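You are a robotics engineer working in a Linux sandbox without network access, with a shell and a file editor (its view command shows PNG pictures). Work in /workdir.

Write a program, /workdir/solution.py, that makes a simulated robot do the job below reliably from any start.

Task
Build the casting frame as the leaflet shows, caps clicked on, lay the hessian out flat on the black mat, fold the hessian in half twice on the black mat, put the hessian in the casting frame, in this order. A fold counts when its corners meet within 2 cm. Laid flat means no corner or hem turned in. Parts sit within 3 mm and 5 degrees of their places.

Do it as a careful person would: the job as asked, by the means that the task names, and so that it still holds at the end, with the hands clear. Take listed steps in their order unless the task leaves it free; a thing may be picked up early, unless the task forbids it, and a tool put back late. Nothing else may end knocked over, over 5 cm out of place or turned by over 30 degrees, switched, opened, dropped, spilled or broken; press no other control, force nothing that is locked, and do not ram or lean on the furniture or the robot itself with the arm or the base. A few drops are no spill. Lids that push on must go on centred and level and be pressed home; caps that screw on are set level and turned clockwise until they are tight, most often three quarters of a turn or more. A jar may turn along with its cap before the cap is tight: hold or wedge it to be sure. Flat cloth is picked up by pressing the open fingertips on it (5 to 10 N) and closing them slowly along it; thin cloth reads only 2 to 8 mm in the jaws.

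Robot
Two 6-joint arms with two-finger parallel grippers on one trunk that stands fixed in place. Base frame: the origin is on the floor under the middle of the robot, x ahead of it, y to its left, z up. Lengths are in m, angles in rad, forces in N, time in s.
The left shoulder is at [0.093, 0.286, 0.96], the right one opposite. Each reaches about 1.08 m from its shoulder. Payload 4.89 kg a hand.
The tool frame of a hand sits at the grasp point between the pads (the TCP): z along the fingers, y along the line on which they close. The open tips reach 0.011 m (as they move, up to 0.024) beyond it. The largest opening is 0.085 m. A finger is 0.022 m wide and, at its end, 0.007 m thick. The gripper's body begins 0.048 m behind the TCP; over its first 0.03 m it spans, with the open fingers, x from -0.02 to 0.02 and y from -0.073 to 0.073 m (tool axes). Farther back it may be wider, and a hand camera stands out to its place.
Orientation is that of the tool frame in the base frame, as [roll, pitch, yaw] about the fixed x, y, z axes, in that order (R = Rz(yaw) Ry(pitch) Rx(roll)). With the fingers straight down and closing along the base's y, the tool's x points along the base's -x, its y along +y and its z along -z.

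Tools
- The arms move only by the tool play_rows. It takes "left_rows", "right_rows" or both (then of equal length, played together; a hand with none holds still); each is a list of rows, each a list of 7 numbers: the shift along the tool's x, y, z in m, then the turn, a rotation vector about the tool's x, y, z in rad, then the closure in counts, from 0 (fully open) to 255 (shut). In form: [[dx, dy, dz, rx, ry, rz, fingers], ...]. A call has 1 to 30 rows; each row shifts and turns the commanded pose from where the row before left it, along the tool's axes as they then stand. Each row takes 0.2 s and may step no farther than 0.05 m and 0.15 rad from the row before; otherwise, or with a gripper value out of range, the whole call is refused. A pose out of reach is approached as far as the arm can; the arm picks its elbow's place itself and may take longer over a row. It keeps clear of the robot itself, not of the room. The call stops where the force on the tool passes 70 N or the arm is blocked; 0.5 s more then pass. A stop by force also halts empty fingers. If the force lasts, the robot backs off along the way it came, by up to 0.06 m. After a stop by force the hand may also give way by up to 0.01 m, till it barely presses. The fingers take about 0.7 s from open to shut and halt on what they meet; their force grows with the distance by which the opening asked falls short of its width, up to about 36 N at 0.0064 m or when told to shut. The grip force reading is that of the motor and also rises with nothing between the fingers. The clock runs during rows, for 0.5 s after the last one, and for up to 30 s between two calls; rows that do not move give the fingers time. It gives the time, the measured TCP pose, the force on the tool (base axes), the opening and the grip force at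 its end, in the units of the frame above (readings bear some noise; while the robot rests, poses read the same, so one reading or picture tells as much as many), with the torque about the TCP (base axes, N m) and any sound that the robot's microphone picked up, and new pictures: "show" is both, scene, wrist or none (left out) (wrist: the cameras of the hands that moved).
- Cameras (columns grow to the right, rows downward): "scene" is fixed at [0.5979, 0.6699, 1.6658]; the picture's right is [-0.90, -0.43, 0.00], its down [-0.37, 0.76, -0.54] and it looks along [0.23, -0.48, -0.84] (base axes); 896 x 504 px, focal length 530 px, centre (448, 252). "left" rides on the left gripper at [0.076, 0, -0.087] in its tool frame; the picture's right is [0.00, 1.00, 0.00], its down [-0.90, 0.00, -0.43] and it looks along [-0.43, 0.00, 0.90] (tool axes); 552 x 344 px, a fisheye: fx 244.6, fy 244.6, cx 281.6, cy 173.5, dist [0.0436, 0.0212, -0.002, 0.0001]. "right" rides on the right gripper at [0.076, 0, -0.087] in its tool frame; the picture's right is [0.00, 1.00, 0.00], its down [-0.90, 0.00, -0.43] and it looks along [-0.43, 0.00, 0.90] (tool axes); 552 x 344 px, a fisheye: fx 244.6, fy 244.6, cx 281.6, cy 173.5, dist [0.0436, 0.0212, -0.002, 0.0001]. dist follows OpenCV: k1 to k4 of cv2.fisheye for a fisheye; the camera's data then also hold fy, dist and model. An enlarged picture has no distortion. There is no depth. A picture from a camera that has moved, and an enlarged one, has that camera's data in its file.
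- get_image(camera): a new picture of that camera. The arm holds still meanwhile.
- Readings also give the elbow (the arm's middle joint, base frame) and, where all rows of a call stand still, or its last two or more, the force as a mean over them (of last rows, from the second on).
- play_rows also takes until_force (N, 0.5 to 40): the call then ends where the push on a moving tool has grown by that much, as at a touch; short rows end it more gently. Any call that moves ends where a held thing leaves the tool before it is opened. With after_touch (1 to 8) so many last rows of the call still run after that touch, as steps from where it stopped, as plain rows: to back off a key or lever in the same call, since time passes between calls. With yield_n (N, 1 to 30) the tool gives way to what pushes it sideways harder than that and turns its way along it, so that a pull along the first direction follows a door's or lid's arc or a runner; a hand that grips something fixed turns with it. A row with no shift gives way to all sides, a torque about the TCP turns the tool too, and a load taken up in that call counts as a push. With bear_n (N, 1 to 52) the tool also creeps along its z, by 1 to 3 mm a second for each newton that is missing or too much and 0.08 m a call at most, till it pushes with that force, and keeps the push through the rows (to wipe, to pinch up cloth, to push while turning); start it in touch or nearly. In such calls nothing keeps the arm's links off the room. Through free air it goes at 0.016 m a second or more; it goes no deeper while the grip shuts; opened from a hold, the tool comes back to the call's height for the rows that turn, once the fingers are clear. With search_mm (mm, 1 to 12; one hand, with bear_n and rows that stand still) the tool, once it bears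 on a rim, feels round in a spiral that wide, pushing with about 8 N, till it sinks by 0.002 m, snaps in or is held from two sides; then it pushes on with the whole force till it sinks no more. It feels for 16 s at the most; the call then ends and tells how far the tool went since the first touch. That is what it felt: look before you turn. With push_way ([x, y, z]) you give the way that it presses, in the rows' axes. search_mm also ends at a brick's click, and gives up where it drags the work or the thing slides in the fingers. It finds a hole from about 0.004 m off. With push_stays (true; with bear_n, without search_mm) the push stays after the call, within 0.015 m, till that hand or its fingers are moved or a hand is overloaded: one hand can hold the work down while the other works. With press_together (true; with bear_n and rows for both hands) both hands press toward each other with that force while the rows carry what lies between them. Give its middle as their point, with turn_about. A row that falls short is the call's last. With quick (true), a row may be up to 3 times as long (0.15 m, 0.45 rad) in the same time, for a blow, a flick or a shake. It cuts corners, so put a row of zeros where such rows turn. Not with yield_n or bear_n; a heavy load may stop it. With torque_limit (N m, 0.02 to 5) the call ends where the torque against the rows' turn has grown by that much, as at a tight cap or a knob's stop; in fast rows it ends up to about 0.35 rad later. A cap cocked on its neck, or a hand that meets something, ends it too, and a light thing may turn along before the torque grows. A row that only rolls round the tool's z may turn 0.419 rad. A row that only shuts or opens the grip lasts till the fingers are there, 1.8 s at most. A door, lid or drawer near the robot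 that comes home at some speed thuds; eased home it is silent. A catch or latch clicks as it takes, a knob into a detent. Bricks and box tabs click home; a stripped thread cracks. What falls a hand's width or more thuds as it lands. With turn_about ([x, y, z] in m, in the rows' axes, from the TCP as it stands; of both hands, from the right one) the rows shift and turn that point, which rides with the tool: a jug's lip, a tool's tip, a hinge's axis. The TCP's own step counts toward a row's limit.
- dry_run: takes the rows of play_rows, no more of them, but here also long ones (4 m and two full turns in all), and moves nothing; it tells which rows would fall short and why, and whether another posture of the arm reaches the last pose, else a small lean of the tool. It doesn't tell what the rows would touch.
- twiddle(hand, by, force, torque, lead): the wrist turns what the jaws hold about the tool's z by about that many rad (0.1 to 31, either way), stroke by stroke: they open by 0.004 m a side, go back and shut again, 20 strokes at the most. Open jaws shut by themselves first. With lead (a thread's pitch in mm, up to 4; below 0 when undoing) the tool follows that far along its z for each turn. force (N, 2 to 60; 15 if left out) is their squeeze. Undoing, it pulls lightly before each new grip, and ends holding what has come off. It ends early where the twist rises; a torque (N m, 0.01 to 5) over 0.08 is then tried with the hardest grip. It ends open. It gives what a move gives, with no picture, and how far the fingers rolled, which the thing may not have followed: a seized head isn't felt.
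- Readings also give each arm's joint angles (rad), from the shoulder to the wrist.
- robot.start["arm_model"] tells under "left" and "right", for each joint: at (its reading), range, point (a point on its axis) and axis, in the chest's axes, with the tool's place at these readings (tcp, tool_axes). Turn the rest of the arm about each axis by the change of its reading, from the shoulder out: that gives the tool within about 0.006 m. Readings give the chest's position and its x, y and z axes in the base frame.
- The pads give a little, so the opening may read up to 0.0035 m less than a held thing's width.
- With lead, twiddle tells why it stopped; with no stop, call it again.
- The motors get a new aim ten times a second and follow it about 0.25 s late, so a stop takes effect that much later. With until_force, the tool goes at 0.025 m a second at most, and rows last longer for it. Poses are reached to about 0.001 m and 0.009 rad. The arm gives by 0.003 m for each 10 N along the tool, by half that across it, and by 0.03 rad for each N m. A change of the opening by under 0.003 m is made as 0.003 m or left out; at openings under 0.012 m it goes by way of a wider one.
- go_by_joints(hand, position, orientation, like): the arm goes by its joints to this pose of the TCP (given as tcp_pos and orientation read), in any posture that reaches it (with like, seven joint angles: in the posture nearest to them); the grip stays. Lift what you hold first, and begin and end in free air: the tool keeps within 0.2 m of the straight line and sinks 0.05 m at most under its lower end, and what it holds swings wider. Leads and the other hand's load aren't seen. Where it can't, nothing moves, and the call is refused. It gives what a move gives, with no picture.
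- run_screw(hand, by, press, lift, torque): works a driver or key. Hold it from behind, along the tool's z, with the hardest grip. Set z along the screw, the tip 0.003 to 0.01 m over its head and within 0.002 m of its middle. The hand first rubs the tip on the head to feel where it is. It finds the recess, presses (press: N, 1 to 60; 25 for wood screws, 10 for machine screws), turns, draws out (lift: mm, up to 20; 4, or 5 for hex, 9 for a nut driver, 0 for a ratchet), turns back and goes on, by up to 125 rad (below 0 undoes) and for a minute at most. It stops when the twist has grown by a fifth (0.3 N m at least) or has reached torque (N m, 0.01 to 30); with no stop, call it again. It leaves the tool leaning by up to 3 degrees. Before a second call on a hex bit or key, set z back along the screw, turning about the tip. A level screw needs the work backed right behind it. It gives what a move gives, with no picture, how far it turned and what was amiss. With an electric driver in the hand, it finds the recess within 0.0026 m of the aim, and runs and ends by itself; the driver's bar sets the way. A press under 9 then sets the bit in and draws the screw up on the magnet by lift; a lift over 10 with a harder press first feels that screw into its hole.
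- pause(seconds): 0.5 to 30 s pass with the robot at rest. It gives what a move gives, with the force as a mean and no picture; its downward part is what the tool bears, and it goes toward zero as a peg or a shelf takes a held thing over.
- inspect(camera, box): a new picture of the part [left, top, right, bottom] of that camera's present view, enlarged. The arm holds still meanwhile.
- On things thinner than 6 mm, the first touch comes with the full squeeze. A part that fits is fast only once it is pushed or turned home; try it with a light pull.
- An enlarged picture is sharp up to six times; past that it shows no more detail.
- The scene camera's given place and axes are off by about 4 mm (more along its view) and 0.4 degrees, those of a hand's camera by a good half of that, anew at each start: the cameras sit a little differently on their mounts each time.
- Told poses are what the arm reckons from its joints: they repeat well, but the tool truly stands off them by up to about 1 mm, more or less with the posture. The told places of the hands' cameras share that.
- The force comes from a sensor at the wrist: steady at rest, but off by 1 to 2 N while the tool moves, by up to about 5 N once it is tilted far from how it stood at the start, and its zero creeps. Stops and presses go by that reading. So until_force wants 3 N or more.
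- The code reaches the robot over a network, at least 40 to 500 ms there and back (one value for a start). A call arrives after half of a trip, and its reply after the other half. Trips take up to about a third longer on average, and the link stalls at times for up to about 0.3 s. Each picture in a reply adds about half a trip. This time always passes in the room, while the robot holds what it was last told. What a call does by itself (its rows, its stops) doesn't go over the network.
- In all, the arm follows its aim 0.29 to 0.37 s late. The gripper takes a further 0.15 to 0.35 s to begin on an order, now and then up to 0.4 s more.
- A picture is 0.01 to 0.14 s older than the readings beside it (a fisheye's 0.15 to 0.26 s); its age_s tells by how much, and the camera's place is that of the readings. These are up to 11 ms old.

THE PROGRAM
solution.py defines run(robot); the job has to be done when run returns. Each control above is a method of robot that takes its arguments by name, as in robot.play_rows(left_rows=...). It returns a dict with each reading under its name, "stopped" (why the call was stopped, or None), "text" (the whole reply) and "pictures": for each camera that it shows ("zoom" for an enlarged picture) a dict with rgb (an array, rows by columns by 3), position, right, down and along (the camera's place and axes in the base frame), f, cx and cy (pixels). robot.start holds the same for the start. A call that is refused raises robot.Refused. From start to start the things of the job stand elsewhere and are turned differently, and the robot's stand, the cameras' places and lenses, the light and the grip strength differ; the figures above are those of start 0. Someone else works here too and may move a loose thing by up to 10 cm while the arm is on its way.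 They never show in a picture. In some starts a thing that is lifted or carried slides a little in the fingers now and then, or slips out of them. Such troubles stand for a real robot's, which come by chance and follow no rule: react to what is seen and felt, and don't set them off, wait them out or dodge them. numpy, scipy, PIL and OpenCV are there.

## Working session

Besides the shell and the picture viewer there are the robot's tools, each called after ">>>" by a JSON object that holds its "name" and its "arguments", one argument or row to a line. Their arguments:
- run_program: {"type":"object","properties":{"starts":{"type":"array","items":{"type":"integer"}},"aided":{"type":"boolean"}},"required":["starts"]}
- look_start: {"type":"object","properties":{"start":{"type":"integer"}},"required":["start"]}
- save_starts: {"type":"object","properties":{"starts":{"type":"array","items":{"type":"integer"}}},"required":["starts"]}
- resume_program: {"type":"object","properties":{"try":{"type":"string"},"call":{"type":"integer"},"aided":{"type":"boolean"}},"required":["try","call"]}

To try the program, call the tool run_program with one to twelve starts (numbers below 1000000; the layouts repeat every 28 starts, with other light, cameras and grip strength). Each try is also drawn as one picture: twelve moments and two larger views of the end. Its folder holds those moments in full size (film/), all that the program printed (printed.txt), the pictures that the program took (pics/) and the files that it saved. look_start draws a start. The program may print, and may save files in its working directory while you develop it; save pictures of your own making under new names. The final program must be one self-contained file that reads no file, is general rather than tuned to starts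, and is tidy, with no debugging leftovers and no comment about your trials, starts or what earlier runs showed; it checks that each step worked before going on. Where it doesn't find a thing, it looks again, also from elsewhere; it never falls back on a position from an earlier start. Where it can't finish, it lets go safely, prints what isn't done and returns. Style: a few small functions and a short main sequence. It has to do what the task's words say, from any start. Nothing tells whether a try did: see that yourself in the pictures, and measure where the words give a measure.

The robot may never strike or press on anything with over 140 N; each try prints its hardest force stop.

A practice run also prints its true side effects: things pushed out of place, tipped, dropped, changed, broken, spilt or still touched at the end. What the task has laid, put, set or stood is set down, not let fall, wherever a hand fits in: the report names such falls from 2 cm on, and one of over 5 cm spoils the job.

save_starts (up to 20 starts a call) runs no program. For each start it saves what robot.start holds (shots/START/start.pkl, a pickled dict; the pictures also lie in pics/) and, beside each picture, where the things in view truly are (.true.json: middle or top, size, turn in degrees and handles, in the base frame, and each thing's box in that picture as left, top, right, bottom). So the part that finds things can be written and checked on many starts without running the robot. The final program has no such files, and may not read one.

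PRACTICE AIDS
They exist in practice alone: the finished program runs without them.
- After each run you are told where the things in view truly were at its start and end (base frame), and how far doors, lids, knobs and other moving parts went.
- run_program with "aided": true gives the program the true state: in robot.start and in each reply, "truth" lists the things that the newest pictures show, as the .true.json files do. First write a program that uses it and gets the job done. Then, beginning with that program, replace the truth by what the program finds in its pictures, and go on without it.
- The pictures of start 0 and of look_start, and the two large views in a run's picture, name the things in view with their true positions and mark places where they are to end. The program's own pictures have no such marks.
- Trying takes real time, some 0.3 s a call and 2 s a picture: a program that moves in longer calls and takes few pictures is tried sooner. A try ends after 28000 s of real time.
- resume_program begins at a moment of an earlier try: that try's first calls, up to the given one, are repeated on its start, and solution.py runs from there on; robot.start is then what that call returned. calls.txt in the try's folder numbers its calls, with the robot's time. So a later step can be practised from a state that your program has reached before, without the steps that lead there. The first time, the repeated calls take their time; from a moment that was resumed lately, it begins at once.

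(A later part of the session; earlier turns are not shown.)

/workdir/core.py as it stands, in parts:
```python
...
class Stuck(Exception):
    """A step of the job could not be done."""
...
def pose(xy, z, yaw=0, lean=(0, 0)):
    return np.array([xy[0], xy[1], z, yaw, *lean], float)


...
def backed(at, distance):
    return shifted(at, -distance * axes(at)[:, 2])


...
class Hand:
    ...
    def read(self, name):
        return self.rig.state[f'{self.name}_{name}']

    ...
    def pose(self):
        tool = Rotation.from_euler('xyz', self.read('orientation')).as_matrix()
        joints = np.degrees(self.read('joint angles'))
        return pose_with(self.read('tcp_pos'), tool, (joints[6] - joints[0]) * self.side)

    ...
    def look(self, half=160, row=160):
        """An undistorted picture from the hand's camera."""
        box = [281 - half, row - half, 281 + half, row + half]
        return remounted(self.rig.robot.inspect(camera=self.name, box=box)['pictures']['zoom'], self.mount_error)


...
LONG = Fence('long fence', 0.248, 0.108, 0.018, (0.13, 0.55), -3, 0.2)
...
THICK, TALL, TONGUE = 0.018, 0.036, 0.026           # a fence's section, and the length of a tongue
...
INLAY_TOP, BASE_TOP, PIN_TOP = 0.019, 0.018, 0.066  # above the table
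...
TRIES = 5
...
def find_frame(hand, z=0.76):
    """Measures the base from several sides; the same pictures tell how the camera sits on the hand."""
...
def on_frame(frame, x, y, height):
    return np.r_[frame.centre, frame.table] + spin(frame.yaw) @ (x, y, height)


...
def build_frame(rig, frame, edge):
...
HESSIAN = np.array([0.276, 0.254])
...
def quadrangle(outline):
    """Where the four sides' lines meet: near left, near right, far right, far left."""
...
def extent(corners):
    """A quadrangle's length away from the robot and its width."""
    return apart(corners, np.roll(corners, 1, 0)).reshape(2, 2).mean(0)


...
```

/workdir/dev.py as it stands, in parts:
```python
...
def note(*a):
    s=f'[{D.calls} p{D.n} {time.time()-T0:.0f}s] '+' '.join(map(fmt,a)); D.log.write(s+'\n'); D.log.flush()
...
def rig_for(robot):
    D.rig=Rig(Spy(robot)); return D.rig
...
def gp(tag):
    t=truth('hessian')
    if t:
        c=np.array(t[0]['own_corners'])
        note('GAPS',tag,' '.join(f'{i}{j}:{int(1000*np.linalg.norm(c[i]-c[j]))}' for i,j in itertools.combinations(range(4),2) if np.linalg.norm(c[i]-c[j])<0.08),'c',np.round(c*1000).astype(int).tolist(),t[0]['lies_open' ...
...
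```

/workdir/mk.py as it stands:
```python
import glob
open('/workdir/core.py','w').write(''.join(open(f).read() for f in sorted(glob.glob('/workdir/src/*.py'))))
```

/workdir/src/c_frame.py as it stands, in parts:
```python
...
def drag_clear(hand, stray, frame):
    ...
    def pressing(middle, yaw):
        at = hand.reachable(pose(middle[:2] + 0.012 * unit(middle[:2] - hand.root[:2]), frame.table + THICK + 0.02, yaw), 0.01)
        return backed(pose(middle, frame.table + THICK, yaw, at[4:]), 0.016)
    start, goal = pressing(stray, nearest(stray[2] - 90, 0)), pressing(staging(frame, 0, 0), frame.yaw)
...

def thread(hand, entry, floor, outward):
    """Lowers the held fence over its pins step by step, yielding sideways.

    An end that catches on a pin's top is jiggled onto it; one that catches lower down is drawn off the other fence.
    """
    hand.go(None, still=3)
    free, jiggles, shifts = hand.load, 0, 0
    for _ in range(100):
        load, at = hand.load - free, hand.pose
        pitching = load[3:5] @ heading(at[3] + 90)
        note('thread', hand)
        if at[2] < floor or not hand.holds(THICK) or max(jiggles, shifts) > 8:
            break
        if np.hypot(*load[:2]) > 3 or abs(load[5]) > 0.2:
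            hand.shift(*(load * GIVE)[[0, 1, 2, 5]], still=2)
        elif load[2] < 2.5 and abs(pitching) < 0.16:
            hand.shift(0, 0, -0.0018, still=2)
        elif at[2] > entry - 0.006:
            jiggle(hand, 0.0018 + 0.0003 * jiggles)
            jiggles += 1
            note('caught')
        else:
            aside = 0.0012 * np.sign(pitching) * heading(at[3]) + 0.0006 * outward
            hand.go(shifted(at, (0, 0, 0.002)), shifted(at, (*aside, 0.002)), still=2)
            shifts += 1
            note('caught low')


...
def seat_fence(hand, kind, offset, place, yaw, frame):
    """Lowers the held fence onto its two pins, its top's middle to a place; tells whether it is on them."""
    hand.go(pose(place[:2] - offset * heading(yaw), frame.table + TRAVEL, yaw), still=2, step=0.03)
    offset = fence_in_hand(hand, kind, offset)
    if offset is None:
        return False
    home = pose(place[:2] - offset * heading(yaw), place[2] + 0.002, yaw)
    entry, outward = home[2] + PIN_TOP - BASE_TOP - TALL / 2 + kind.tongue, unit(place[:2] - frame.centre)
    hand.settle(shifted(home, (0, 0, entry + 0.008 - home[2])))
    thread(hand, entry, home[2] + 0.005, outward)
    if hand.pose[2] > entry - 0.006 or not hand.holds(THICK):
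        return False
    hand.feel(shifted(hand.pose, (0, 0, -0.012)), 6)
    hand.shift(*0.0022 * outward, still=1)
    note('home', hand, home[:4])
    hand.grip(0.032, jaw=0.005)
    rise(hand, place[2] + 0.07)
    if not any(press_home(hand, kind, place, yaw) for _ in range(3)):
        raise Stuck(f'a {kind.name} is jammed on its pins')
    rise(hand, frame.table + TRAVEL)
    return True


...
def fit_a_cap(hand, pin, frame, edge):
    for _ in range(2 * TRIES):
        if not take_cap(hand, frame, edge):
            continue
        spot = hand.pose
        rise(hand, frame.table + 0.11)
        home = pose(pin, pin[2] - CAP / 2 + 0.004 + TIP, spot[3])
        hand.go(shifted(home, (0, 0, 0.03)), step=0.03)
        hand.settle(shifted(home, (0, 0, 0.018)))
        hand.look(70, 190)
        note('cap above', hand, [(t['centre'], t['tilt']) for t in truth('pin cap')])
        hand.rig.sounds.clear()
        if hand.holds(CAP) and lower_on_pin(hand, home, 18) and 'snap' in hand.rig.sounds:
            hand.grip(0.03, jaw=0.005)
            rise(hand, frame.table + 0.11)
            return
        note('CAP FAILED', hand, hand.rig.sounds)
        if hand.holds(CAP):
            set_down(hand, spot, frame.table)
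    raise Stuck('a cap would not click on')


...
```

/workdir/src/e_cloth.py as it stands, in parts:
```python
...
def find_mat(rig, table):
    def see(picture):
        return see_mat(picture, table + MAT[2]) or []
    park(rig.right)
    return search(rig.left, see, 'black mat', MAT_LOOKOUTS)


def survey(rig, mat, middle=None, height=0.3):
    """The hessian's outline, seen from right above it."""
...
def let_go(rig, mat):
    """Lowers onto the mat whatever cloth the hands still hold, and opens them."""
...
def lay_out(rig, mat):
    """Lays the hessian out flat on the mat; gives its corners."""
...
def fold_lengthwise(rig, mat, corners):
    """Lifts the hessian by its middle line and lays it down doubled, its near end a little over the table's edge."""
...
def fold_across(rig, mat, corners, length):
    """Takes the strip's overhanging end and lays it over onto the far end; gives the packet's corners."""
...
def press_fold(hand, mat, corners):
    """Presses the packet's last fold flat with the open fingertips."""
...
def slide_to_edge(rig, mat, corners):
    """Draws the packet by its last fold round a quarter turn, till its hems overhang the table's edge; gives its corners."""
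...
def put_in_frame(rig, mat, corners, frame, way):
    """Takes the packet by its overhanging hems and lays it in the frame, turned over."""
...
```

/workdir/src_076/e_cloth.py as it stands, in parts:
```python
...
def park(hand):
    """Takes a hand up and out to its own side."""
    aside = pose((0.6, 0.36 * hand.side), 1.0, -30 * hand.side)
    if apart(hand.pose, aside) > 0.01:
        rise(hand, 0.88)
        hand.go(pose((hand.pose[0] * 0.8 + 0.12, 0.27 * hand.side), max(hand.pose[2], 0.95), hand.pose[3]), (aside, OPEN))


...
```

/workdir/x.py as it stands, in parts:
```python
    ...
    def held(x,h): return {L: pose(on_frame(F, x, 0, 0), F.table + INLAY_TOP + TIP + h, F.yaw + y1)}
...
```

```bash
cd /workdir && cat src/e_cloth.py; cat dev.py; cat drv_frame.py drv_cloth.py
```

```text
# ---------------------------------------------------------------- handling the hessian

MAT_LOOKOUTS = [pose((0.70, 0.0), 1.02), pose((0.66, 0.1), 1.1), pose((0.66, -0.1), 1.1), pose((0.84, 0.0), 1.1)]
Grip = namedtuple('Grip', 'inside outside tilt force draw')     # draw: a first stroke inward that stands a fold up
CORNER_GRIPS = [Grip(0.040, 0.004, 2, 8, 0), Grip(0.044, -0.006, 0, 8, 0)]
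FOLD_GRIP = Grip(0.021, 0.014, 4, 5, 0.006)
RIGHTWARD = 0.035       # the hessian is laid this far right of the mat's middle, where both hands reach it upright


def find_mat(rig, table):
    def see(picture):
        return see_mat(picture, table + MAT[2]) or []
    park(rig.right)
    return search(rig.left, see, 'black mat', MAT_LOOKOUTS)


def survey(rig, mat, middle=None, height=0.3):
    """The hessian's outline, seen from right above it."""
    def see(picture):
        outline = see_hessian(picture, (mat.edge - 0.08, mat.y - 0.23), (mat.near + 0.38, mat.y + 0.195), mat.z + 0.001)
        return [] if outline is None else outline
    middle = np.array((mat.near + MAT[0] / 2, mat.y)) if middle is None else middle
    rise(rig.left, mat.z + 0.13)
    park(rig.right)
    for _ in range(3):
        rig.left.go((camera_over(np.r_[middle, mat.z], mat.z + height, 0), OPEN), still=2)
        outline = see(rig.left.look(150, 150))
        if not len(outline):
            outline = search(rig.left, see, 'hessian', MAT_LOOKOUTS)
        before, middle = middle, (outline.min(0) + outline.max(0)) / 2
        if apart(before, middle) < 0.04:
            break
    note('survey', middle, [(t['own_corners'], t['lies_open'], t['top_z']) for t in truth('hessian')])
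    return outline


def holds_cloth(*hands):
    return all(hand.width > 0.0008 for hand in hands)


def carry(rig, *legs, step=0.015, still=1):
    """Moves hands that hold the hessian; raises Slipped if one loses it."""
    rig.move(*legs, step=step, still=still)
    if not holds_cloth(*legs[0]):
        raise Slipped


def touch(rig, spots, opening):
    """Sets the fingertips down on the cloth at {hand: pose}."""
    rig.move({hand: (shifted(at, (0, 0, 0.065)), opening) for hand, at in spots.items()},
             {hand: shifted(at, (0, 0, 0.014)) for hand, at in spots.items()}, still=1)
    for hand, at in spots.items():
        hand.feel(shifted(at, (0, 0, -0.016)))


def pinch(rig, hands, force, drift=(0, 0)):
    """Presses the open fingertips on the cloth and closes them along it; tells whether they hold it."""
    if not rig.move({hand: (shifted(hand.pose, drift), 0) for hand in hands}, jaw=0.003, still=2, bear_n=force):
        rig.move({hand: (None, 0) for hand in hands}, still=2)
    rig.move({hand: shifted(hand.pose, (0, 0, 0.004)) for hand in hands}, still=1)
    note('pinch', *hands)
    return holds_cloth(*hands)


def pinch_edge(hand, mat, point, inward, yaw, grip):
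    """Pinches at an edge: one finger stands inside it and the other sweeps in toward it."""
    way, opening = heading(inward), grip.inside + grip.outside
    at = pose(point + way * (grip.inside - opening / 2), mat.z + 0.001, yaw, grip.tilt * way)
    touch(hand.rig, {hand: backed(at, TIP)}, opening)
    if grip.draw:
        hand.go(shifted(hand.pose, grip.draw * way), step=0.002, still=1, bear_n=grip.force)
    return pinch(hand.rig, [hand], grip.force, way * opening / 2)


def let_go(rig, mat):
    """Lowers onto the mat whatever cloth the hands still hold, and opens them."""
    hands = [hand for hand in (rig.left, rig.right) if hand.opening < 0.003 and holds_cloth(hand)]
    for hand in (rig.left, rig.right):
        if hand not in hands:
            park(hand)
    if hands:
        def over_mat(x, z):
            return {hand: pose((mat.near + x, mat.y + 0.08 * hand.side * (len(hands) - 1)), mat.z + z, hand.pose[3])
                    for hand in hands}
        rig.move(over_mat(0.2, 0.3), over_mat(0.2, 0.2), over_mat(0.1, 0.06), over_mat(0.07, 0.035), step=0.02)
        rig.move({hand: (None, 0.04) for hand in hands}, still=2)


def corner_pairs(outline, mat):
    """Pairs of corners for the left and the right hand that may be the ends of one hem, the likeliest first."""
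    def doubt(pair):
        return abs((pair[1][0] - pair[0][0]) % len(outline) / 1000 - HESSIAN.mean())
    corners = [(i, inward) for i, inward in sharp_corners(outline) if outline[i, 0] > mat.edge + 0.02]
    pairs = [[(outline[i], inward) for i, inward in pair] for pair in sorted(itertools.permutations(corners, 2), key=doubt)]
    return [(left, right) for left, right in pairs if apart(left[0], right[0]) > 0.14 and left[0][1] > right[0][1] - 0.03]


def take_corner(hand, mat, corner, grip):
    """Pinches a corner; gives the yaw that later points it into the laid hessian, or None."""
    tip, inward = corner
    turn = nearest(-45 * hand.side - inward, 0, 360)
    yaw = nearest(inward - 90, -60 * hand.side - turn / 2)
    hand.go(pose(tip, mat.z + 0.16, yaw))
    if pinch_edge(hand, mat, tip, inward, yaw, grip):
        return yaw + turn
    hand.grip(0.03)
    return None


def spread(rig, mat, yaws):
    """Lifts the hessian by two corners, draws their hem taut and lays it down toward the robot."""
    def held(x, z, span):
        return {hand: pose((mat.near + x, mat.y - RIGHTWARD + hand.side * span / 2), mat.z + z, yaw)
                for hand, yaw in yaws.items()}
    high = held(0.155, 0.33, 0.18)
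    carry(rig, {hand: np.r_[((2 * hand.pose + at) / 3)[:2], mat.z + 0.18, ((hand.pose + at) / 2)[3:]] for hand, at in high.items()},
          high, step=0.025)
    rig.move(held(0.155, 0.33, 0.27), step=0.003, until_force=4.5)
    span = apart(rig.left.pose, rig.right.pose) - 0.006
    note('taut', span, *yaws)
    carry(rig, held(0.34, 0.29, span), step=0.02, still=4)
    carry(rig, *[held(x, z, span) for x, z in ((0.335, 0.26), (0.275, 0.238), (0.215, 0.208), (0.145, 0.163), (0.09, 0.113),
                                               (0.06, 0.068), (0.05, 0.033))], step=0.014)
    for hand in yaws:
        hand.feel(shifted(hand.pose, (0, 0, -0.02)))
    rig.move({hand: (shifted(hand.pose, -0.022 * heading(-45 * hand.side)), 0.044) for hand in yaws}, jaw=0.003, bear_n=5, still=1)
    rig.move(*[{hand: shifted(hand.pose, (*-out * heading(-45 * hand.side), up)) for hand in yaws}
               for out, up in ((0, 0.008), (0.035, 0.008), (0.035, 0.05))], step=0.012)


def tug(rig, mat, corners, shifts):
    """Presses on corners and draws them along the mat; shifts is {hand: (corner's index, shift)}."""
    inward = {hand: unit(corners.mean(0) - corners[i]) for hand, (i, _) in shifts.items()}
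    spots = {hand: pose(corners[i] + 0.025 * inward[hand], mat.z + TIP, -90 * hand.side) for hand, (i, _) in shifts.items()}
    rig.move({hand: (shifted(at, (0, 0.03 * hand.side, 0.1)), 0) for hand, at in spots.items()},
             {hand: shifted(at, (0, 0, 0.006)) for hand, at in spots.items()}, still=1)
    rig.move(dict.fromkeys(spots), still=6, bear_n=5)
    note('press', *spots)
    rig.move({hand: shifted(hand.pose, by) for hand, (_, by) in shifts.items()}, step=0.003, bear_n=5, still=2)
    note('drawn', *spots)
    rig.move({hand: shifted(hand.pose, (0, 0, 0.05)) for hand in spots})


def square_up(rig, mat, outline):
    """Draws the nearly flat hessian smooth toward the robot, then tugs it till its diagonals are alike."""
    corners = quadrangle(outline)
    tug(rig, mat, corners, {hand: (i, (min(mat.near + 0.008 - corners[i, 0], -0.004), 0.002 * hand.side))
                            for i, hand in enumerate((rig.left, rig.right))})
    for left in range(3, -1, -1):
        outline = survey(rig, mat)
        corners = quadrangle(outline)
        ways = [unit(corners[i] - corners[i - 2]) for i in (0, 3)]
        skew = np.ptp(outline @ ways[1]) - np.ptp(outline @ ways[0]) + 0.002
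        note('skew', skew, diag_truth())
        if abs(skew) < 0.005 or not left or not is_oblong(outline, HESSIAN, 0.02, 0.02):
            return outline
        shift = (0.003 + abs(skew) / 2) * ways[int(skew < 0)]
        tug(rig, mat, corners, {rig.left: (0 if skew > 0 else 3, shift), rig.right: (2 if skew > 0 else 1, -shift)})


def lay_out(rig, mat):
    """Lays the hessian out flat on the mat; gives its corners."""
    for attempt in range(12):
        outline = survey(rig, mat)
        if is_oblong(outline, HESSIAN, 0.03, 0.03):
            outline = square_up(rig, mat, outline)
            if is_oblong(outline, HESSIAN, 0.01, 0.01):
                return quadrangle(outline)
        pairs = corner_pairs(outline, mat)
        note('pairs', pairs)
        if not pairs:
            raise Stuck('no corners')
        park(rig.left)
        yaws = {}
        for hand, corner, first in ((rig.right, pairs[0][1], 0), (rig.left, pairs[0][0], 1)):
            for tried in range(3):
                yaws[hand] = take_corner(hand, mat, corner, CORNER_GRIPS[(first + tried) % 2])
                if yaws[hand] is not None:
                    break
            else:
                raise Stuck('missed')
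        spread(rig, mat, yaws)
    raise Stuck('the hessian would not lie flat')


def fold_lengthwise(rig, mat, corners):
    """Lifts the hessian by its middle line and lays it down doubled, its near end a little over the table's edge."""
    near, far = corners[:2].mean(0), corners[2:].mean(0)
    yaw, hands = bearing(far - near), (rig.left, rig.right)
    spots = {hand: pose(end + 0.028 * hand.side * heading(yaw), mat.z + TIP, yaw) for hand, end in zip(hands, (near, far))}
    rig.left.go(shifted(spots[rig.left], (-0.03, 0.06, 0.12)))
    rig.right.go(shifted(spots[rig.right], (-0.03, -0.12, 0.12)))
    for _ in range(3):
        touch(rig, spots, 0.05)
        pinch(rig, list(spots), 8)
        spots = {hand: at for hand, at in spots.items() if not holds_cloth(hand)}
        if not spots:
            break
    else:
        raise Slipped
    span, y = apart(rig.left.pose, rig.right.pose), mat.y - 0.08
    def held(x, dy, z, lean=0):
        return {hand: pose((x + span * (hand is rig.right), y + dy), mat.z + z, 0, (0, lean)) for hand in hands}
    x, x_edge = mat.near + 0.04, mat.edge + 0.001
    carry(rig, {hand: shifted(hand.pose, (0, 0, 0.12)) for hand in hands}, held(x, 0.14, 0.153), still=2)
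    carry(rig, held(x, 0.13, 0.133), held(x, 0.08, 0.093, 10), held(x, 0.03, 0.055, 25), held(x, 0.01, 0.033, 35), held(x, 0, 0.031, 35))
    carry(rig, held(x_edge, 0, 0.031, 35), step=0.012)
    rig.move({hand: (None, 0.025) for hand in hands}, still=2)
    rig.move(held(x_edge, -0.03, 0.058, 35), held(x_edge, -0.03, 0.12))
    size = extent(corners) * (1, 0.5)
    outline = survey(rig, mat, np.array((mat.edge + 0.11, y + 0.08)), 0.26)
    if not is_oblong(outline, size, 0.012, 0.03):
        raise Slipped
    return quadrangle(outline)


def in_a_row(hands, middle, z, span, lean):
    """Poses with the fingertips of one or both hands on a line across, leaning away from the robot; two wrists are splayed."""
    poses = {}
    for hand in hands:
        yaw, out = -90 * hand.side, hand.side * (len(hands) - 1)
        tool = Rotation.from_euler('xy', (-12 * out, -lean), degrees=True).as_matrix() @ axes(pose((0, 0), 0, yaw))
        poses[hand] = pose_with((middle[0], middle[1] + out * span / 2, z) - TIP * tool[:, 2], tool, yaw)
    return poses


def take_by_faces(rig, mat, hands, y, span, lean):
    """Closes the jaws on cloth that overhangs the table's edge, one finger under and one over it; gives where."""
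    place = np.array((mat.edge - 0.008, y))
    around = in_a_row(hands, place + (0.007 + 0.03 * heading(lean)[0], 0), mat.z - 0.003, span, lean)
    rig.move({hand: (at, 0.06) for hand, at in in_a_row(hands, place - (0.06, 0), mat.z + 0.13, span + 0.1, 40).items()},
             {hand: backed(at, 0.055) for hand, at in around.items()}, still=1)
    rig.move(around, step=0.015, still=1)
    rig.move({hand: (at, 0.002) for hand, at in in_a_row(hands, place, mat.z + 0.001, span, lean).items()},
             dict.fromkeys(hands, (None, 0)), jaw=0.006, still=2)
    note('faces', *hands)
    return place


def fold_across(rig, mat, corners, length):
    """Takes the strip's overhanging end and lays it over onto the far end; gives the packet's corners."""
    far, span, hands = corners[2:].mean(0), extent(corners)[1] - 0.036, (rig.left, rig.right)
    start = take_by_faces(rig, mat, hands, corners[:2, 1].mean(), span, 68)
    end = far - (start[0] - far[0] + length + 0.024, -0.004)
    carry(rig, *[in_a_row(hands, start + part * (end - start), mat.z + z, span, lean) for part, z, lean in
                 ((0.07, 0.031, 62), (0.25, 0.066, 45), (0.5, 0.086, 20), (0.75, 0.071, -5), (0.92, 0.046, -15), (1, 0.025, -18))],
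          step=0.012)
    rig.move({hand: (shifted(hand.pose, (0.008, 0)), 0.016) for hand in hands}, still=2)
    rig.move({hand: shifted(hand.pose, (0.03, 0, -0.008)) for hand in hands}, step=0.006, still=1)
    rig.move(in_a_row(hands, far, mat.z + 0.1, span + 0.06, 0))
    for _ in range(3):
        outline = survey(rig, mat, far - (0.065, 0), 0.19)
        packet = quadrangle(outline)
        excess = packet[3, 0] - far[0]
        note('excess', excess); gp('fold2')
        if not is_oblong(outline, extent(corners) * (0.5, 1) + (0, 0.003), 0.012, 0.015):
            break
        if excess < 0.011:
            return packet
        touch(rig, {rig.left: pose(packet[2:].mean(0) - (0.045, 0), mat.z + 0.02)}, 0.07)
        rig.left.go(shifted(rig.left.pose, (0.005 - excess, 0)), step=0.003, still=1, bear_n=4)
    raise Slipped


def press_fold(hand, mat, corners):
    """Presses the packet's last fold flat with the open fingertips."""
    along = corners[0] - corners[1]
    at = pose(corners[0] - 0.055 * unit(along) + 0.018 * heading(bearing(along) - 90), mat.z + 0.02, bearing(along) - 90)
    hand.go((shifted(at, (0, 0, 0.06)), OPEN), shifted(at, (0, 0, 0.03)))
    hand.go(at, step=0.008, still=1)
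    hand.go(None, still=6, bear_n=12)
    note('pressed', hand)
    rise(hand, mat.z + 0.09)


def slide_to_edge(rig, mat, corners):
    """Draws the packet by its last fold round a quarter turn, till its hems overhang the table's edge; gives its corners."""
    hand, fold, inward = rig.left, corners[:2].mean(0), bearing(corners[0] - corners[1]) - 90
    hand.go(pose(fold, mat.z + 0.14, inward - 90))
    if not pinch_edge(hand, mat, fold, inward, inward - 90, FOLD_GRIP):
        raise Slipped
    G(rig, 'pinched')
    start, radius = hand.pose, hand.pose[0] - mat.edge - 0.033
    carry(rig, *[{hand: pose(start[:2] + radius * (heading(90 + turn) - (0, 1)), start[2], turn - 90)} for turn in range(10, 91, 10)],
          step=0.012)
    G(rig, 'dragged')
    hand.go((shifted(hand.pose, (0, -0.006)), 0.02), still=2)
    hand.go(shifted(hand.pose, (0, -0.004, 0.05)), step=0.015)
    outline = survey(rig, mat, hand.pose[:2] + (0, 0.05), 0.19)
    gp('released')
    if not is_oblong(outline, extent(corners), 0.012, 0.015):
        note('NOT OBLONG')
    return quadrangle(outline)


def put_in_frame(rig, mat, corners, frame, way):
    """Takes the packet by its overhanging hems and lays it in the frame, turned over."""
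    hand = rig.left
    start = take_by_faces(rig, mat, [hand], corners[:2, 1].mean() + 0.006, 0, 85)
    G(rig, 'gripped')
    carry(rig, *[in_a_row([hand], start + (x, 0), mat.z + z, 0, lean)
                 for x, z, lean in ((0.008, 0.035, 62), (0.043, 0.095, 25), (0.078, 0.15, 0), (0.09, 0.21, 0))])
    def held(x, height, lean=0):
        return in_a_row([hand], on_frame(frame, way * x, 0.006, 0), frame.table + INLAY_TOP + height, 0, -way * lean)
    carry(rig, held(-0.07, 0.195), step=0.02, still=4)
    G(rig, 'hang')
    carry(rig, *[held(*at) for at in ((-0.07, 0.115), (-0.05, 0.1), (-0.02, 0.086), (0.01, 0.064, 8), (0.032, 0.038, 16), (0.045, 0.014, 20))],
          step=0.012)
    G(rig, 'down')
    hand.go((shifted(hand.pose, (way * 0.006, 0)), 0.018), still=2)
    hand.go(shifted(hand.pose, (way * 0.012, 0, 0.02)), shifted(hand.pose, (way * 0.02, 0, 0.1)), step=0.012)
    hand.go((camera_over(np.r_[frame.centre, mat.z], mat.z + 0.2, 0), OPEN), still=2)
    outline = see_hessian(hand.look(130, 130), frame.centre - INLAY, frame.centre + INLAY, frame.table + INLAY_TOP + 0.005)
    if outline is None or not is_oblong(outline, extent(corners), 0.012, 0.015):
        raise Slipped
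"""development hooks: logging, saving of pictures, truth"""
import sys,pickle,time,os
sys.path.insert(0,'/workdir')
import numpy as np, core
from core import *
np.set_printoptions(precision=4,suppress=True,linewidth=200)
T0=time.time()
class D: n=0; calls=0; truth=None; rig=None; log=open('log.txt','w'); quiet=()
def fmt(a):
    if isinstance(a,Hand): return f"{a.name[0].upper()}{np.round(a.pose[:3],4)}{np.round(a.pose[3:],1)} F{a.read('force')} T{a.read('ft_torque')} w={a.width}"
    if isinstance(a,(float,np.floating)): return '%.4f'%a
    return str(a).replace('\n','')
def note(*a):
    s=f'[{D.calls} p{D.n} {time.time()-T0:.0f}s] '+' '.join(map(fmt,a)); D.log.write(s+'\n'); D.log.flush()
core.note=note
class Spy:
    def __init__(s,r): s.r=r; s.start=r.start; s.Refused=r.Refused
    def __getattr__(s,k):
        f=getattr(s.r,k)
        def call(**kw):
            rep=f(**kw); D.calls+=1
            if rep.get('truth'): D.truth=rep['truth']
            if k in('inspect','get_image'):
                D.n+=1; p=dict(list(rep['pictures'].values())[0]); p['truth']=rep.get('truth'); p['cam']=kw['camera']
                if D.rig: p['read']={k:v for k,v in D.rig.state.items() if k not in('pictures','text','arm_model','truth')}; p['err']=getattr(D.rig,kw['camera']).mount_error.copy() if kw['camera']!='scene' else None
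                pickle.dump(p,open('p%03d.pkl'%D.n,'wb'))
            else:
                ex={a:v for a,v in rep.items() if 'joints allow' not in a and not a.startswith(('stops so','stopped in','left_','right_','chest','time_s','text','pictures','truth')) and v is not None and 'as much as was asked' not in str(v)}
                if ex: note('   *',str(ex)[:300])
            return rep
        return call
def rig_for(robot):
    D.rig=Rig(Spy(robot)); return D.rig
def truth(name): return [t for t in D.truth or [] if t['name']==name]
def scene(rig,P=(0.785,-0.015,0.78),r=100):
    if not hasattr(D,'sc'): D.sc=rig.robot.r.get_image(camera='scene')['pictures']['scene']; D.calls+=1
    u,v=project(D.sc,P); return rig.robot.inspect(camera='scene',box=[int(b) for b in (max(0,u-r),max(0,v-r),min(895,u+r),min(503,v+r))])
core.truth=truth
def diag_truth():
    t=truth('hessian')
    if not t: return None
    c=np.array(t[0]['own_corners']); return np.linalg.norm(c[0]-c[2])-np.linalg.norm(c[1]-c[3])
core.diag_truth=diag_truth
def gp(tag):
    t=truth('hessian')
    if t:
        c=np.array(t[0]['own_corners'])
        note('GAPS',tag,' '.join(f'{i}{j}:{int(1000*np.linalg.norm(c[i]-c[j]))}' for i,j in itertools.combinations(range(4),2) if np.linalg.norm(c[i]-c[j])<0.08),'c',np.round(c*1000).astype(int).tolist(),t[0]['lies_open'],t[0]['top_z'])
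core.gp=gp
def G(g,t): g.robot.get_image(camera='scene'); gp(t)
core.G=G
import sys; sys.path.insert(0,'/workdir')
from x import *
def run(robot):
    g=rig_for(robot); L,R=g.left,g.right
    park(R); F=find_frame(L)
    pickle.dump((tuple(F),(0.625,-0.015,0.742,0.591),L.mount_error),open('state.pk','wb'))
    try:
        build_frame(g,F,0.591); note('DONE')
    except (Slipped,Stuck) as e:
        import traceback; note('FAIL',repr(e),traceback.format_exc()[-300:])
import sys; sys.path.insert(0,'/workdir')
from x import *
def run(robot):
    g=rig_for(robot); L,R=g.left,g.right
    park(R); F=find_frame(L); mat=find_mat(g,F.table)
    pickle.dump((tuple(F),tuple(mat),L.mount_error),open('state.pk','wb'))
    try:
        c=lay_out(g,mat); gp('flat'); n=HESSIAN[np.abs(HESSIAN-extent(c)[0]).argmin()]
        c=fold_lengthwise(g,mat,c); gp('fold1')
        c=fold_across(g,mat,c,n)
        c=slide_to_edge(g,mat,c)
        put_in_frame(g,mat,c,F,1-2*(int(os.getcwd()[-1])%2)); gp('frame')
    except (Slipped,Stuck) as e:
        import traceback; note('FAIL',repr(e),traceback.format_exc()[-300:]); gp('fail')
```

```bash
cd /workdir && python3 - <<'E'
import re
p='src/e_cloth.py'; s=open(p).read()
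s=s.replace('def put_in_frame(rig, mat, corners, frame, way):','def put_in_frame(rig, mat, corners, frame):')
s=s.replace('on_frame(frame, way * x, 0.006, 0), frame.table + INLAY_TOP + height, 0, -way * lean)','on_frame(frame, x, 0.006, 0), frame.table + INLAY_TOP + height, 0, lean)')
s=s.replace('held(-0.07, 0.195)','held(0.078, 0.195)')
s=s.replace('((-0.07, 0.115), (-0.05, 0.1), (-0.02, 0.086), (0.01, 0.064, 8), (0.032, 0.038, 16), (0.045, 0.014, 20))','((0.078, 0.115), (0.058, 0.1), (0.028, 0.086), (-0.002, 0.064, 8), (-0.024, 0.038, 16), (-0.037, 0.014, 20))')
s=s.replace('(way * 0.006, 0)','(-0.006, 0)').replace('(way * 0.012, 0, 0.02)','(-0.012, 0, 0.02)').replace('(way * 0.02, 0, 0.1)','(-0.02, 0, 0.1)')
open(p,'w').write(s)
E
cat > src/f_main.py <<'E'


# ---------------------------------------------------------------- the job

def fold_into_frame(rig, mat, frame):
    """Lays the hessian out, folds it twice and puts it in the frame; starts over if it slips."""
    for _ in range(TRIES):
        try:
            flat = lay_out(rig, mat)
            gp('flat')
            strip = fold_lengthwise(rig, mat, flat)
            gp('fold1')
            packet = fold_across(rig, mat, strip, HESSIAN[np.abs(HESSIAN - extent(flat)[0]).argmin()])
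            press_fold(rig.left, mat, packet)
            packet = slide_to_edge(rig, mat, quadrangle(survey(rig, mat, packet.mean(0), 0.19)))
            return put_in_frame(rig, mat, packet, frame)
        except Slipped:
            import traceback; note('SLIPPED', traceback.format_exc()[-400:])
            let_go(rig, mat)
    raise Stuck('the hessian kept slipping')


def run(robot):
    rig = rig_for(robot)
    to_do = ['build the casting frame', 'lay out and fold the hessian and put it in the frame']
    try:
        park(rig.right)
        frame = find_frame(rig.left)
        mat = find_mat(rig, frame.table)
        note('state', save_state(rig, frame, mat))
        build_frame(rig, frame, mat.edge)
        to_do.pop(0)
        fold_into_frame(rig, mat, frame)
        gp('frame')
    except (Stuck, robot.Refused) as trouble:
        print(f'Not done: {"; ".join(to_do)} ({trouble}).')
    park(rig.left)
    park(rig.right)
E
cat >> dev.py <<'E'
core.rig_for=rig_for
def save_state(rig,F,mat): pickle.dump((tuple(F),tuple(mat),rig.left.mount_error),open('state.pk','wb'))
core.save_state=save_state
E
cat > drv_full.py <<'E'
import sys; sys.path.insert(0,'/workdir')
import dev, core
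def run(robot):
    core.run(robot)
E
sed -n 1,40p x.py; python3 mk.py; cp drv_full.py solution.py; cat lq.sh lg.sh
```

```text
from dev import *
TOUCH=0.7665
def hes(g=None):
    if g is not None: g.robot.get_image(camera='scene')
    return truth('hessian')[0]
def C(g=None): return np.array(hes(g)['own_corners'])
def rep(g,tag,fresh=False):
    h=hes(g if fresh else None); print(tag,h['own_corners'],h['lies_open'],h['top_z'])
def pinch(h,p,yaw,w,F=6,jaw=0.003):
    h.go((pose(p,0.82,yaw),w),pose(p,0.774,yaw)); h.feel(pose(p,0.75,yaw),4)
    z=h.pose[2]; h.grip(0,jaw=jaw,bear_n=F); print('pinch',h.name,'z %.4f %.4f'%(z,h.pose[2]),'w',h.width)
def near(h): return h.look(70,205)
def top(g):
    L,R=g.left,g.right
    g.move({L:shifted(L.pose,(0,0,0.06)),R:shifted(R.pose,(0,0,0.06))},{L:pose((0.62,0.3),0.95,L.pose[3]),R:(pose((0.75,-0.02),0.98,0),OPEN)},still=2)
    return R.look(135,150)
def arc(a,b,peak,n=10):
    legs=[]
    for s in np.linspace(0,1,n+1)[1:]:
        k=0.25*(1-np.cos(np.pi*s))+0.5*s
        legs.append({h:shifted(a[h]+(b[h]-a[h])*k,(0,0,peak*np.sin(np.pi*s))) for h in a})
    return legs
def pinch(h,p,yaw,w,F=6,jaw=0.003,lift=0.012):
    h.go((pose(p,0.80,yaw),w),pose(p,0.774,yaw),still=1); h.feel(pose(p,0.75,yaw),4)
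    z=h.pose[2]; ok=h.go((None,0),still=2,jaw=jaw,bear_n=F); w0=h.width
    if not ok: h.go((None,0),still=2)
    h.go(shifted(h.pose,(0,0,lift)),step=0.006,still=1)
    print('pinch',h.name,'z %.4f'%z,'w',w0,h.width,ok); return h.width>0.0008
def cpinch(h,tip,az,yaw,din=0.034,dout=0.002,F=8,anchor=1,lift=0.004,jaw=0.003):
    u=heading(az); w=din+dout; p=np.array(tip[:2])+u*(din-w/2)
    h.go((pose(p,0.80,yaw),w),pose(p,0.774,yaw),still=1); h.feel(pose(p,0.75,yaw),4)
    z=h.pose[2]; ok=h.go((shifted(h.pose,u*w/2*anchor),0),still=2,jaw=jaw,bear_n=F); w0=h.width
    if not ok: h.go((None,0),still=2)
    h.go(shifted(h.pose,(0,0,lift)),step=0.006,still=1)
    print('pinch',h.name,'z %.4f'%z,'w',w0,h.width,ok,h.pose[:3]); return h.width>0.0008
def cpinch(h,tip,az,yaw,din=0.034,dout=0.002,F=8,anchor=1,lift=0.004,jaw=0.003,tilt=0,z0=0.80):
    u=heading(az); w=din+dout; ln=tilt*u; p=np.array(tip[:2])+u*(din-w/2-TIP*np.radians(tilt))
    h.go((pose(p,z0,yaw,ln),w),pose(p,0.778,yaw,ln),still=1); h.feel(pose(p,0.75,yaw,ln),4)
    z=h.pose[2]; ok=h.go((shifted(h.pose,u*w/2*anchor),0),still=2,jaw=jaw,bear_n=F); w0=h.width
    if not ok: h.go((None,0),still=2)
#!/bin/bash
./lg.sh $1 "$2" 400 | sed -E 's/F\[[^]]*\] T\[[^]]*\]//g; s/^\[([0-9]*) (p[0-9]*) [0-9]*s\]/\1 \2/' | cut -c1-${3:-150}
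#!/bin/bash
# lg.sh run pattern [width]
for d in runs/$1*; do echo == $d; grep -E "$2" $d/log.txt | sed 's/array//g; s/np.float64//g; s/  */ /g; s/\[ /[/g; s/ \]/]/g; s/, / /g' | cut -c1-${3:-200}; done
```

```bash
cd /workdir && python3 - <<'E'
p='src/c_frame.py'; s=open(p).read()
s=s.replace("return backed(pose(middle, frame.table + THICK, yaw, at[4:]), 0.016)","return backed(pose(middle[:2] + 0.0005 * at[4:], frame.table + THICK, yaw, at[4:]), 0.016)")
s=s.replace("def thread(hand, entry, floor, outward):","def thread(hand, kind, entry, floor, outward):")
s=s.replace("thread(hand, entry, home[2] + 0.005, outward)","thread(hand, kind, entry, home[2] + 0.005, outward)")
s=s.replace("""            note('caught')
        else:
""","""            note('caught')
        elif kind is LONG:
            break
        else:
""")
s=s.replace("        hand.look(70, 190)\n","")
open(p,'w').write(s)
E
python3 mk.py
```

```text
(no output)
```

>>> {"name": "run_program", "arguments": {
  "starts": [68,69,70,71,72,73],
  "aided": true
}}

```text
start 68: the program ran to its end; ended at 873 s after 453 calls; force stops 0; side effects: none; picture: runs/083_start68/film.png
truly, at the start (base frame, m): long fence middle [0.939, 0.346, 0.758], turned -89.0 degrees; short fence middle [0.985, 0.018, 0.758], turned -95.0 degrees; long fence middle [1.008, 0.295, 0.758], turned -93.0 degrees; short fence middle [1.032, 0.027, 0.758], turned -90.0 degrees; pin cap middle [0.633, 0.465, 0.749], turned 22.0 degrees; pin cap middle [0.685, 0.471, 0.749], turned 23.0 degrees; pin cap middle [0.752, 0.497, 0.749], turned -32.0 degrees; pin cap middle [0.793, 0.481, 0.749], turned 14.0 degrees; hessian middle [0.782, -0.016, 0.759], its own corners [[0.764, 0.093, 0.743], [0.796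, -0.004, 0.743], [0.867, -0.114, 0.743], [0.679, -0.031, 0.743]], 35% lying open; black mat top [0.785, -0.015, 0.742], turned -90.0 degrees; casting frame top [0.77, 0.305, 0.761], turned -90.0 degrees; red peg middle [0.79, -0.26, 0.748], turned -95.0 degrees; yellow peg middle [0.85, -0.26, 0.748], turned -86.0 degrees
truly, at the end (base frame, m): long fence middle [0.77, 0.211, 0.776], turned 0.0 degrees; short fence middle [0.662, 0.304, 0.776], turned -90.0 degrees; long fence middle [0.77, 0.399, 0.776], turned 0.0 degrees; short fence middle [0.879, 0.306, 0.776], turned -90.0 degrees; pin cap middle [0.878, 0.212, 0.803], turned 22.0 degrees; pin cap middle [0.878, 0.398, 0.803], turned 23.0 degrees; pin cap middle [0.662, 0.212, 0.803], turned -37.0 degrees; pin cap middle [0.662, 0.398, 0.803], turned 15.0 degrees; hessian middle [0.772, 0.302, 0.765], its own corners [[0.719, 0.371, 0.763], [0.717, 0.37, 0.762], [0.723, 0.371, 0.775], [0.723, 0.372, 0.772]], 26% lying open; black mat top [0.785, -0.015, 0.742], turned -90.0 degrees; casting frame top [0.77, 0.305, 0.761], turned -90.0 degrees; red peg middle [0.79, -0.26, 0.748], turned -95.0 degrees; yellow peg middle [0.85, -0.26, 0.748], turned -86.0 degrees; grey t-shirt middle [0.894, -0.53, 0.742], its own corners (two of the hem, then the upper outer ends) [[0.634, -0.712, 0.742], [0.634, -0.348, 0.743], [1.021, -0.255, 0.743], [1.021, -0.805, 0.743]], the middle of its top edge [1.118, -0.53, 0.742], 100% lying open

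start 69: the program ran to its end; ended at 1148 s after 568 calls; force stops 0; side effects: none; picture: runs/083_start69/film.png
truly, at the start (base frame, m): long fence middle [0.953, 0.307, 0.758], turned -92.0 degrees; short fence middle [0.992, 0.048, 0.758], turned -92.0 degrees; long fence middle [1.035, 0.297, 0.758], turned -90.0 degrees; short fence middle [1.031, 0.048, 0.758], turned -90.0 degrees; pin cap middle [0.64, 0.452, 0.749], turned 11.0 degrees; pin cap middle [0.809, 0.508, 0.749], turned 4.0 degrees; pin cap middle [0.789, 0.464, 0.749], turned -32.0 degrees; pin cap middle [0.95, 0.473, 0.749], turned -7.0 degrees; hessian middle [0.782, -0.016, 0.759], its own corners [[0.764, 0.093, 0.743], [0.796, -0.004, 0.743], [0.867, -0.114, 0.743], [0.679, -0.031, 0.743]], 35% lying open; black mat top [0.785, -0.015, 0.742], turned -90.0 degrees; casting frame top [0.77, 0.305, 0.761], turned -90.0 degrees
truly, at the end (base frame, m): long fence middle [0.771, 0.211, 0.776], turned 0.0 degrees; short fence middle [0.661, 0.305, 0.776], turned -90.0 degrees; long fence middle [0.77, 0.399, 0.776], turned 0.0 degrees; short fence middle [0.879, 0.305, 0.776], turned -90.0 degrees; pin cap middle [0.878, 0.212, 0.803], turned 11.0 degrees; pin cap middle [0.662, 0.212, 0.803], turned 5.0 degrees; pin cap middle [0.878, 0.398, 0.803], turned -31.0 degrees; pin cap middle [0.662, 0.398, 0.803], turned -8.0 degrees; hessian middle [0.767, 0.305, 0.765], its own corners [[0.708, 0.372, 0.764], [0.709, 0.368, 0.762], [0.719, 0.374, 0.776], [0.713, 0.376, 0.771]], 27% lying open; black mat top [0.785, -0.015, 0.742], turned -90.0 degrees; casting frame top [0.77, 0.305, 0.761], turned -90.0 degrees; red peg middle [0.79, -0.26, 0.748], turned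 -95.0 degrees; yellow peg middle [0.85, -0.26, 0.748], turned -86.0 degrees; grey t-shirt middle [0.894, -0.53, 0.742], its own corners (two of the hem, then the upper outer ends) [[0.634, -0.712, 0.742], [0.634, -0.348, 0.743], [1.021, -0.255, 0.743], [1.021, -0.805, 0.743]], the middle of its top edge [1.118, -0.53, 0.742], 100% lying open

start 70: the program ran to its end; ended at 779 s after 453 calls; force stops 0; side effects: none; picture: runs/083_start70/film.png
truly, at the start (base frame, m): long fence middle [0.951, 0.282, 0.759], turned -91.0 degrees; short fence middle [0.987, 0.015, 0.758], turned -85.0 degrees; long fence middle [0.991, 0.344, 0.758], turned -92.0 degrees; short fence middle [1.03, 0.02, 0.758], turned -90.0 degrees; pin cap middle [0.68, 0.445, 0.749], turned 0.0 degrees; pin cap middle [0.754, 0.458, 0.749], turned 27.0 degrees; pin cap middle [0.757, 0.508, 0.749], turned -36.0 degrees; pin cap middle [0.845, 0.449, 0.749], turned -5.0 degrees; hessian middle [0.782, -0.016, 0.759], its own corners [[0.764, 0.093, 0.743], [0.796, -0.004, 0.743], [0.867, -0.114, 0.743], [0.679, -0.031, 0.743]], 35% lying open; black mat top [0.785, -0.015, 0.742], turned -90.0 degrees; casting frame top [0.77, 0.305, 0.761], turned -90.0 degrees; red peg middle [0.79, -0.26, 0.748], turned -95.0 degrees; yellow peg middle [0.85, -0.26, 0.748], turned -86.0 degrees
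truly, at the end (base frame, m): long fence middle [0.77, 0.212, 0.776], turned 0.0 degrees; short fence middle [0.661, 0.306, 0.776], turned -90.0 degrees; long fence middle [0.771, 0.399, 0.776], turned 0.0 degrees; short fence middle [0.879, 0.304, 0.776], turned -90.0 degrees; pin cap middle [0.878, 0.212, 0.803], turned 0.0 degrees; pin cap middle [0.878, 0.398, 0.803], turned 26.0 degrees; pin cap middle [0.662, 0.212, 0.803], turned -34.0 degrees; pin cap middle [0.662, 0.398, 0.803], turned -7.0 degrees; hessian middle [0.776, 0.293, 0.774], its own corners [[0.734, 0.363, 0.763], [0.738, 0.364, 0.762], [0.732, 0.362, 0.774], [0.741, 0.373, 0.769]], 25% lying open; black mat top [0.785, -0.015, 0.742], turned -90.0 degrees; casting frame top [0.77, 0.305, 0.761], turned -90.0 degrees; red peg middle [0.79, -0.26, 0.748], turned -95.0 degrees; yellow peg middle [0.85, -0.26, 0.748], turned -86.0 degrees; grey t-shirt middle [0.894, -0.53, 0.742], its own corners (two of the hem, then the upper outer ends) [[0.634, -0.712, 0.742], [0.634, -0.348, 0.743], [1.021, -0.255, 0.743], [1.021, -0.805, 0.743]], the middle of its top edge [1.118, -0.53, 0.742], 100% lying open
Not done: lay out and fold the hessian and put it in the frame (no corners).

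start 71: the program ran to its end; ended at 822 s after 447 calls; force stops 0; side effects: none; picture: runs/083_start71/film.png
truly, at the start (base frame, m): long fence middle [0.933, 0.284, 0.759], turned -87.0 degrees; short fence middle [0.988, 0.039, 0.758], turned -91.0 degrees; long fence middle [1.007, 0.314, 0.758], turned -94.0 degrees; short fence middle [1.03, 0.029, 0.758], turned -91.0 degrees; pin cap middle [0.76, 0.505, 0.749], turned 25.0 degrees; pin cap middle [0.758, 0.463, 0.749], turned 3.0 degrees; pin cap middle [0.816, 0.489, 0.749], turned -3.0 degrees; pin cap middle [0.963, 0.45, 0.749], turned 29.0 degrees; hessian middle [0.782, -0.016, 0.759], its own corners [[0.764, 0.093, 0.743], [0.796, -0.004, 0.743], [0.867, -0.114, 0.743], [0.679, -0.031, 0.743]], 35% lying open; black mat top [0.785, -0.015, 0.742], turned -90.0 degrees; casting frame top [0.77, 0.305, 0.761], turned -90.0 degrees; red peg middle [0.79, -0.26, 0.748], turned -95.0 degrees
truly, at the end (base frame, m): long fence middle [0.771, 0.211, 0.776], turned 0.0 degrees; short fence middle [0.661, 0.306, 0.776], turned -90.0 degrees; long fence middle [0.771, 0.399, 0.776], turned 0.0 degrees; short fence middle [0.879, 0.306, 0.776], turned -90.0 degrees; pin cap middle [0.878, 0.398, 0.803], turned 25.0 degrees; pin cap middle [0.878, 0.212, 0.803], turned 3.0 degrees; pin cap middle [0.662, 0.212, 0.803], turned -4.0 degrees; pin cap middle [0.662, 0.398, 0.803], turned 29.0 degrees; hessian middle [0.762, 0.304, 0.766], its own corners [[0.704, 0.367, 0.763], [0.705, 0.369, 0.762], [0.713, 0.372, 0.778], [0.707, 0.369, 0.773]], 26% lying open; black mat top [0.785, -0.015, 0.742], turned -90.0 degrees; casting frame top [0.77, 0.305, 0.761], turned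 -90.0 degrees; red peg middle [0.79, -0.26, 0.748], turned -95.0 degrees; yellow peg middle [0.85, -0.26, 0.748], turned -86.0 degrees; grey t-shirt middle [0.894, -0.53, 0.742], its own corners (two of the hem, then the upper outer ends) [[0.634, -0.712, 0.742], [0.634, -0.348, 0.743], [1.021, -0.255, 0.743], [1.021, -0.805, 0.743]], the middle of its top edge [1.118, -0.53, 0.742], 100% lying open

start 72: the program ran to its end; ended at 911 s after 457 calls; force stops 0; side effects: none; picture: runs/083_start72/film.png
truly, at the start (base frame, m): long fence middle [0.928, 0.333, 0.758], turned -89.0 degrees; short fence middle [0.991, 0.029, 0.758], turned -89.0 degrees; long fence middle [1.004, 0.333, 0.758], turned -87.0 degrees; short fence middle [1.029, 0.067, 0.758], turned -91.0 degrees; pin cap middle [0.641, 0.483, 0.749], turned 8.0 degrees; pin cap middle [0.718, 0.5, 0.749], turned 37.0 degrees; pin cap middle [0.794, 0.508, 0.749], turned -12.0 degrees; pin cap middle [0.749, 0.458, 0.749], turned 3.0 degrees; hessian middle [0.782, -0.016, 0.759], its own corners [[0.764, 0.093, 0.743], [0.796, -0.004, 0.743], [0.867, -0.114, 0.743], [0.679, -0.031, 0.743]], 35% lying open; black mat top [0.785, -0.015, 0.742], turned -90.0 degrees; casting frame top [0.77, 0.305, 0.761], turned -90.0 degrees; red peg middle [0.79, -0.26, 0.748], turned -95.0 degrees
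truly, at the end (base frame, m): long fence middle [0.77, 0.211, 0.776], turned 0.0 degrees; short fence middle [0.661, 0.306, 0.776], turned -90.0 degrees; long fence middle [0.769, 0.398, 0.776], turned 0.0 degrees; short fence middle [0.879, 0.304, 0.776], turned -90.0 degrees; pin cap middle [0.878, 0.212, 0.803], turned 9.0 degrees; pin cap middle [0.878, 0.398, 0.803], turned 36.0 degrees; pin cap middle [0.662, 0.398, 0.803], turned -14.0 degrees; pin cap middle [0.662, 0.212, 0.803], turned 3.0 degrees; hessian middle [0.76, 0.303, 0.766], its own corners [[0.703, 0.371, 0.764], [0.702, 0.368, 0.762], [0.71, 0.369, 0.777], [0.707, 0.368, 0.772]], 26% lying open; black mat top [0.785, -0.015, 0.742], turned -90.0 degrees; casting frame top [0.77, 0.305, 0.761], turned -90.0 degrees; red peg middle [0.79, -0.26, 0.748], turned -95.0 degrees; yellow peg middle [0.85, -0.26, 0.748], turned -86.0 degrees; grey t-shirt middle [0.894, -0.53, 0.742], its own corners (two of the hem, then the upper outer ends) [[0.634, -0.712, 0.742], [0.634, -0.348, 0.743], [1.021, -0.255, 0.743], [1.021, -0.805, 0.743]], the middle of its top edge [1.118, -0.53, 0.742], 100% lying open

start 73: the program ran to its end; ended at 1465 s after 757 calls; force stops 0; side effects: none; picture: runs/083_start73/film.png
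truly, at the start (base frame, m): long fence middle [0.949, 0.314, 0.758], turned -84.0 degrees; short fence middle [0.975, 0.011, 0.758], turned -89.0 degrees; long fence middle [1.011, 0.283, 0.758], turned -86.0 degrees; short fence middle [1.015, 0.007, 0.758], turned -91.0 degrees; pin cap middle [0.715, 0.455, 0.749], turned 14.0 degrees; pin cap middle [0.709, 0.494, 0.749], turned -10.0 degrees; pin cap middle [0.794, 0.461, 0.749], turned 19.0 degrees; pin cap middle [0.879, 0.46, 0.749], turned 15.0 degrees; hessian middle [0.782, -0.016, 0.759], its own corners [[0.764, 0.093, 0.743], [0.796, -0.004, 0.743], [0.867, -0.114, 0.743], [0.679, -0.031, 0.743]], 35% lying open; black mat top [0.785, -0.015, 0.742], turned -90.0 degrees; casting frame top [0.77, 0.305, 0.761], turned -90.0 degrees; red peg middle [0.79, -0.26, 0.748], turned -95.0 degrees
truly, at the end (base frame, m): long fence middle [0.771, 0.211, 0.776], turned 0.0 degrees; short fence middle [0.662, 0.306, 0.776], turned -90.0 degrees; long fence middle [0.77, 0.398, 0.776], turned -180.0 degrees; short fence middle [0.879, 0.305, 0.776], turned -90.0 degrees; pin cap middle [0.878, 0.398, 0.803], turned 17.0 degrees; pin cap middle [0.878, 0.212, 0.803], turned -11.0 degrees; pin cap middle [0.662, 0.212, 0.803], turned 21.0 degrees; pin cap middle [0.662, 0.398, 0.803], turned 22.0 degrees; hessian middle [0.761, 0.302, 0.765], its own corners [[0.704, 0.382, 0.764], [0.706, 0.378, 0.762], [0.699, 0.346, 0.773], [0.696, 0.347, 0.769]], 28% lying open; black mat top [0.785, -0.015, 0.742], turned -90.0 degrees; casting frame top [0.77, 0.305, 0.761], turned -90.0 degrees; red peg middle [0.79, -0.26, 0.748], turned -95.0 degrees; yellow peg middle [0.85, -0.26, 0.748], turned -86.0 degrees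; grey t-shirt middle [0.894, -0.53, 0.742], its own corners (two of the hem, then the upper outer ends) [[0.634, -0.712, 0.742], [0.634, -0.348, 0.743], [1.021, -0.255, 0.743], [1.021, -0.805, 0.743]], the middle of its top edge [1.118, -0.53, 0.742], 100% lying open
```

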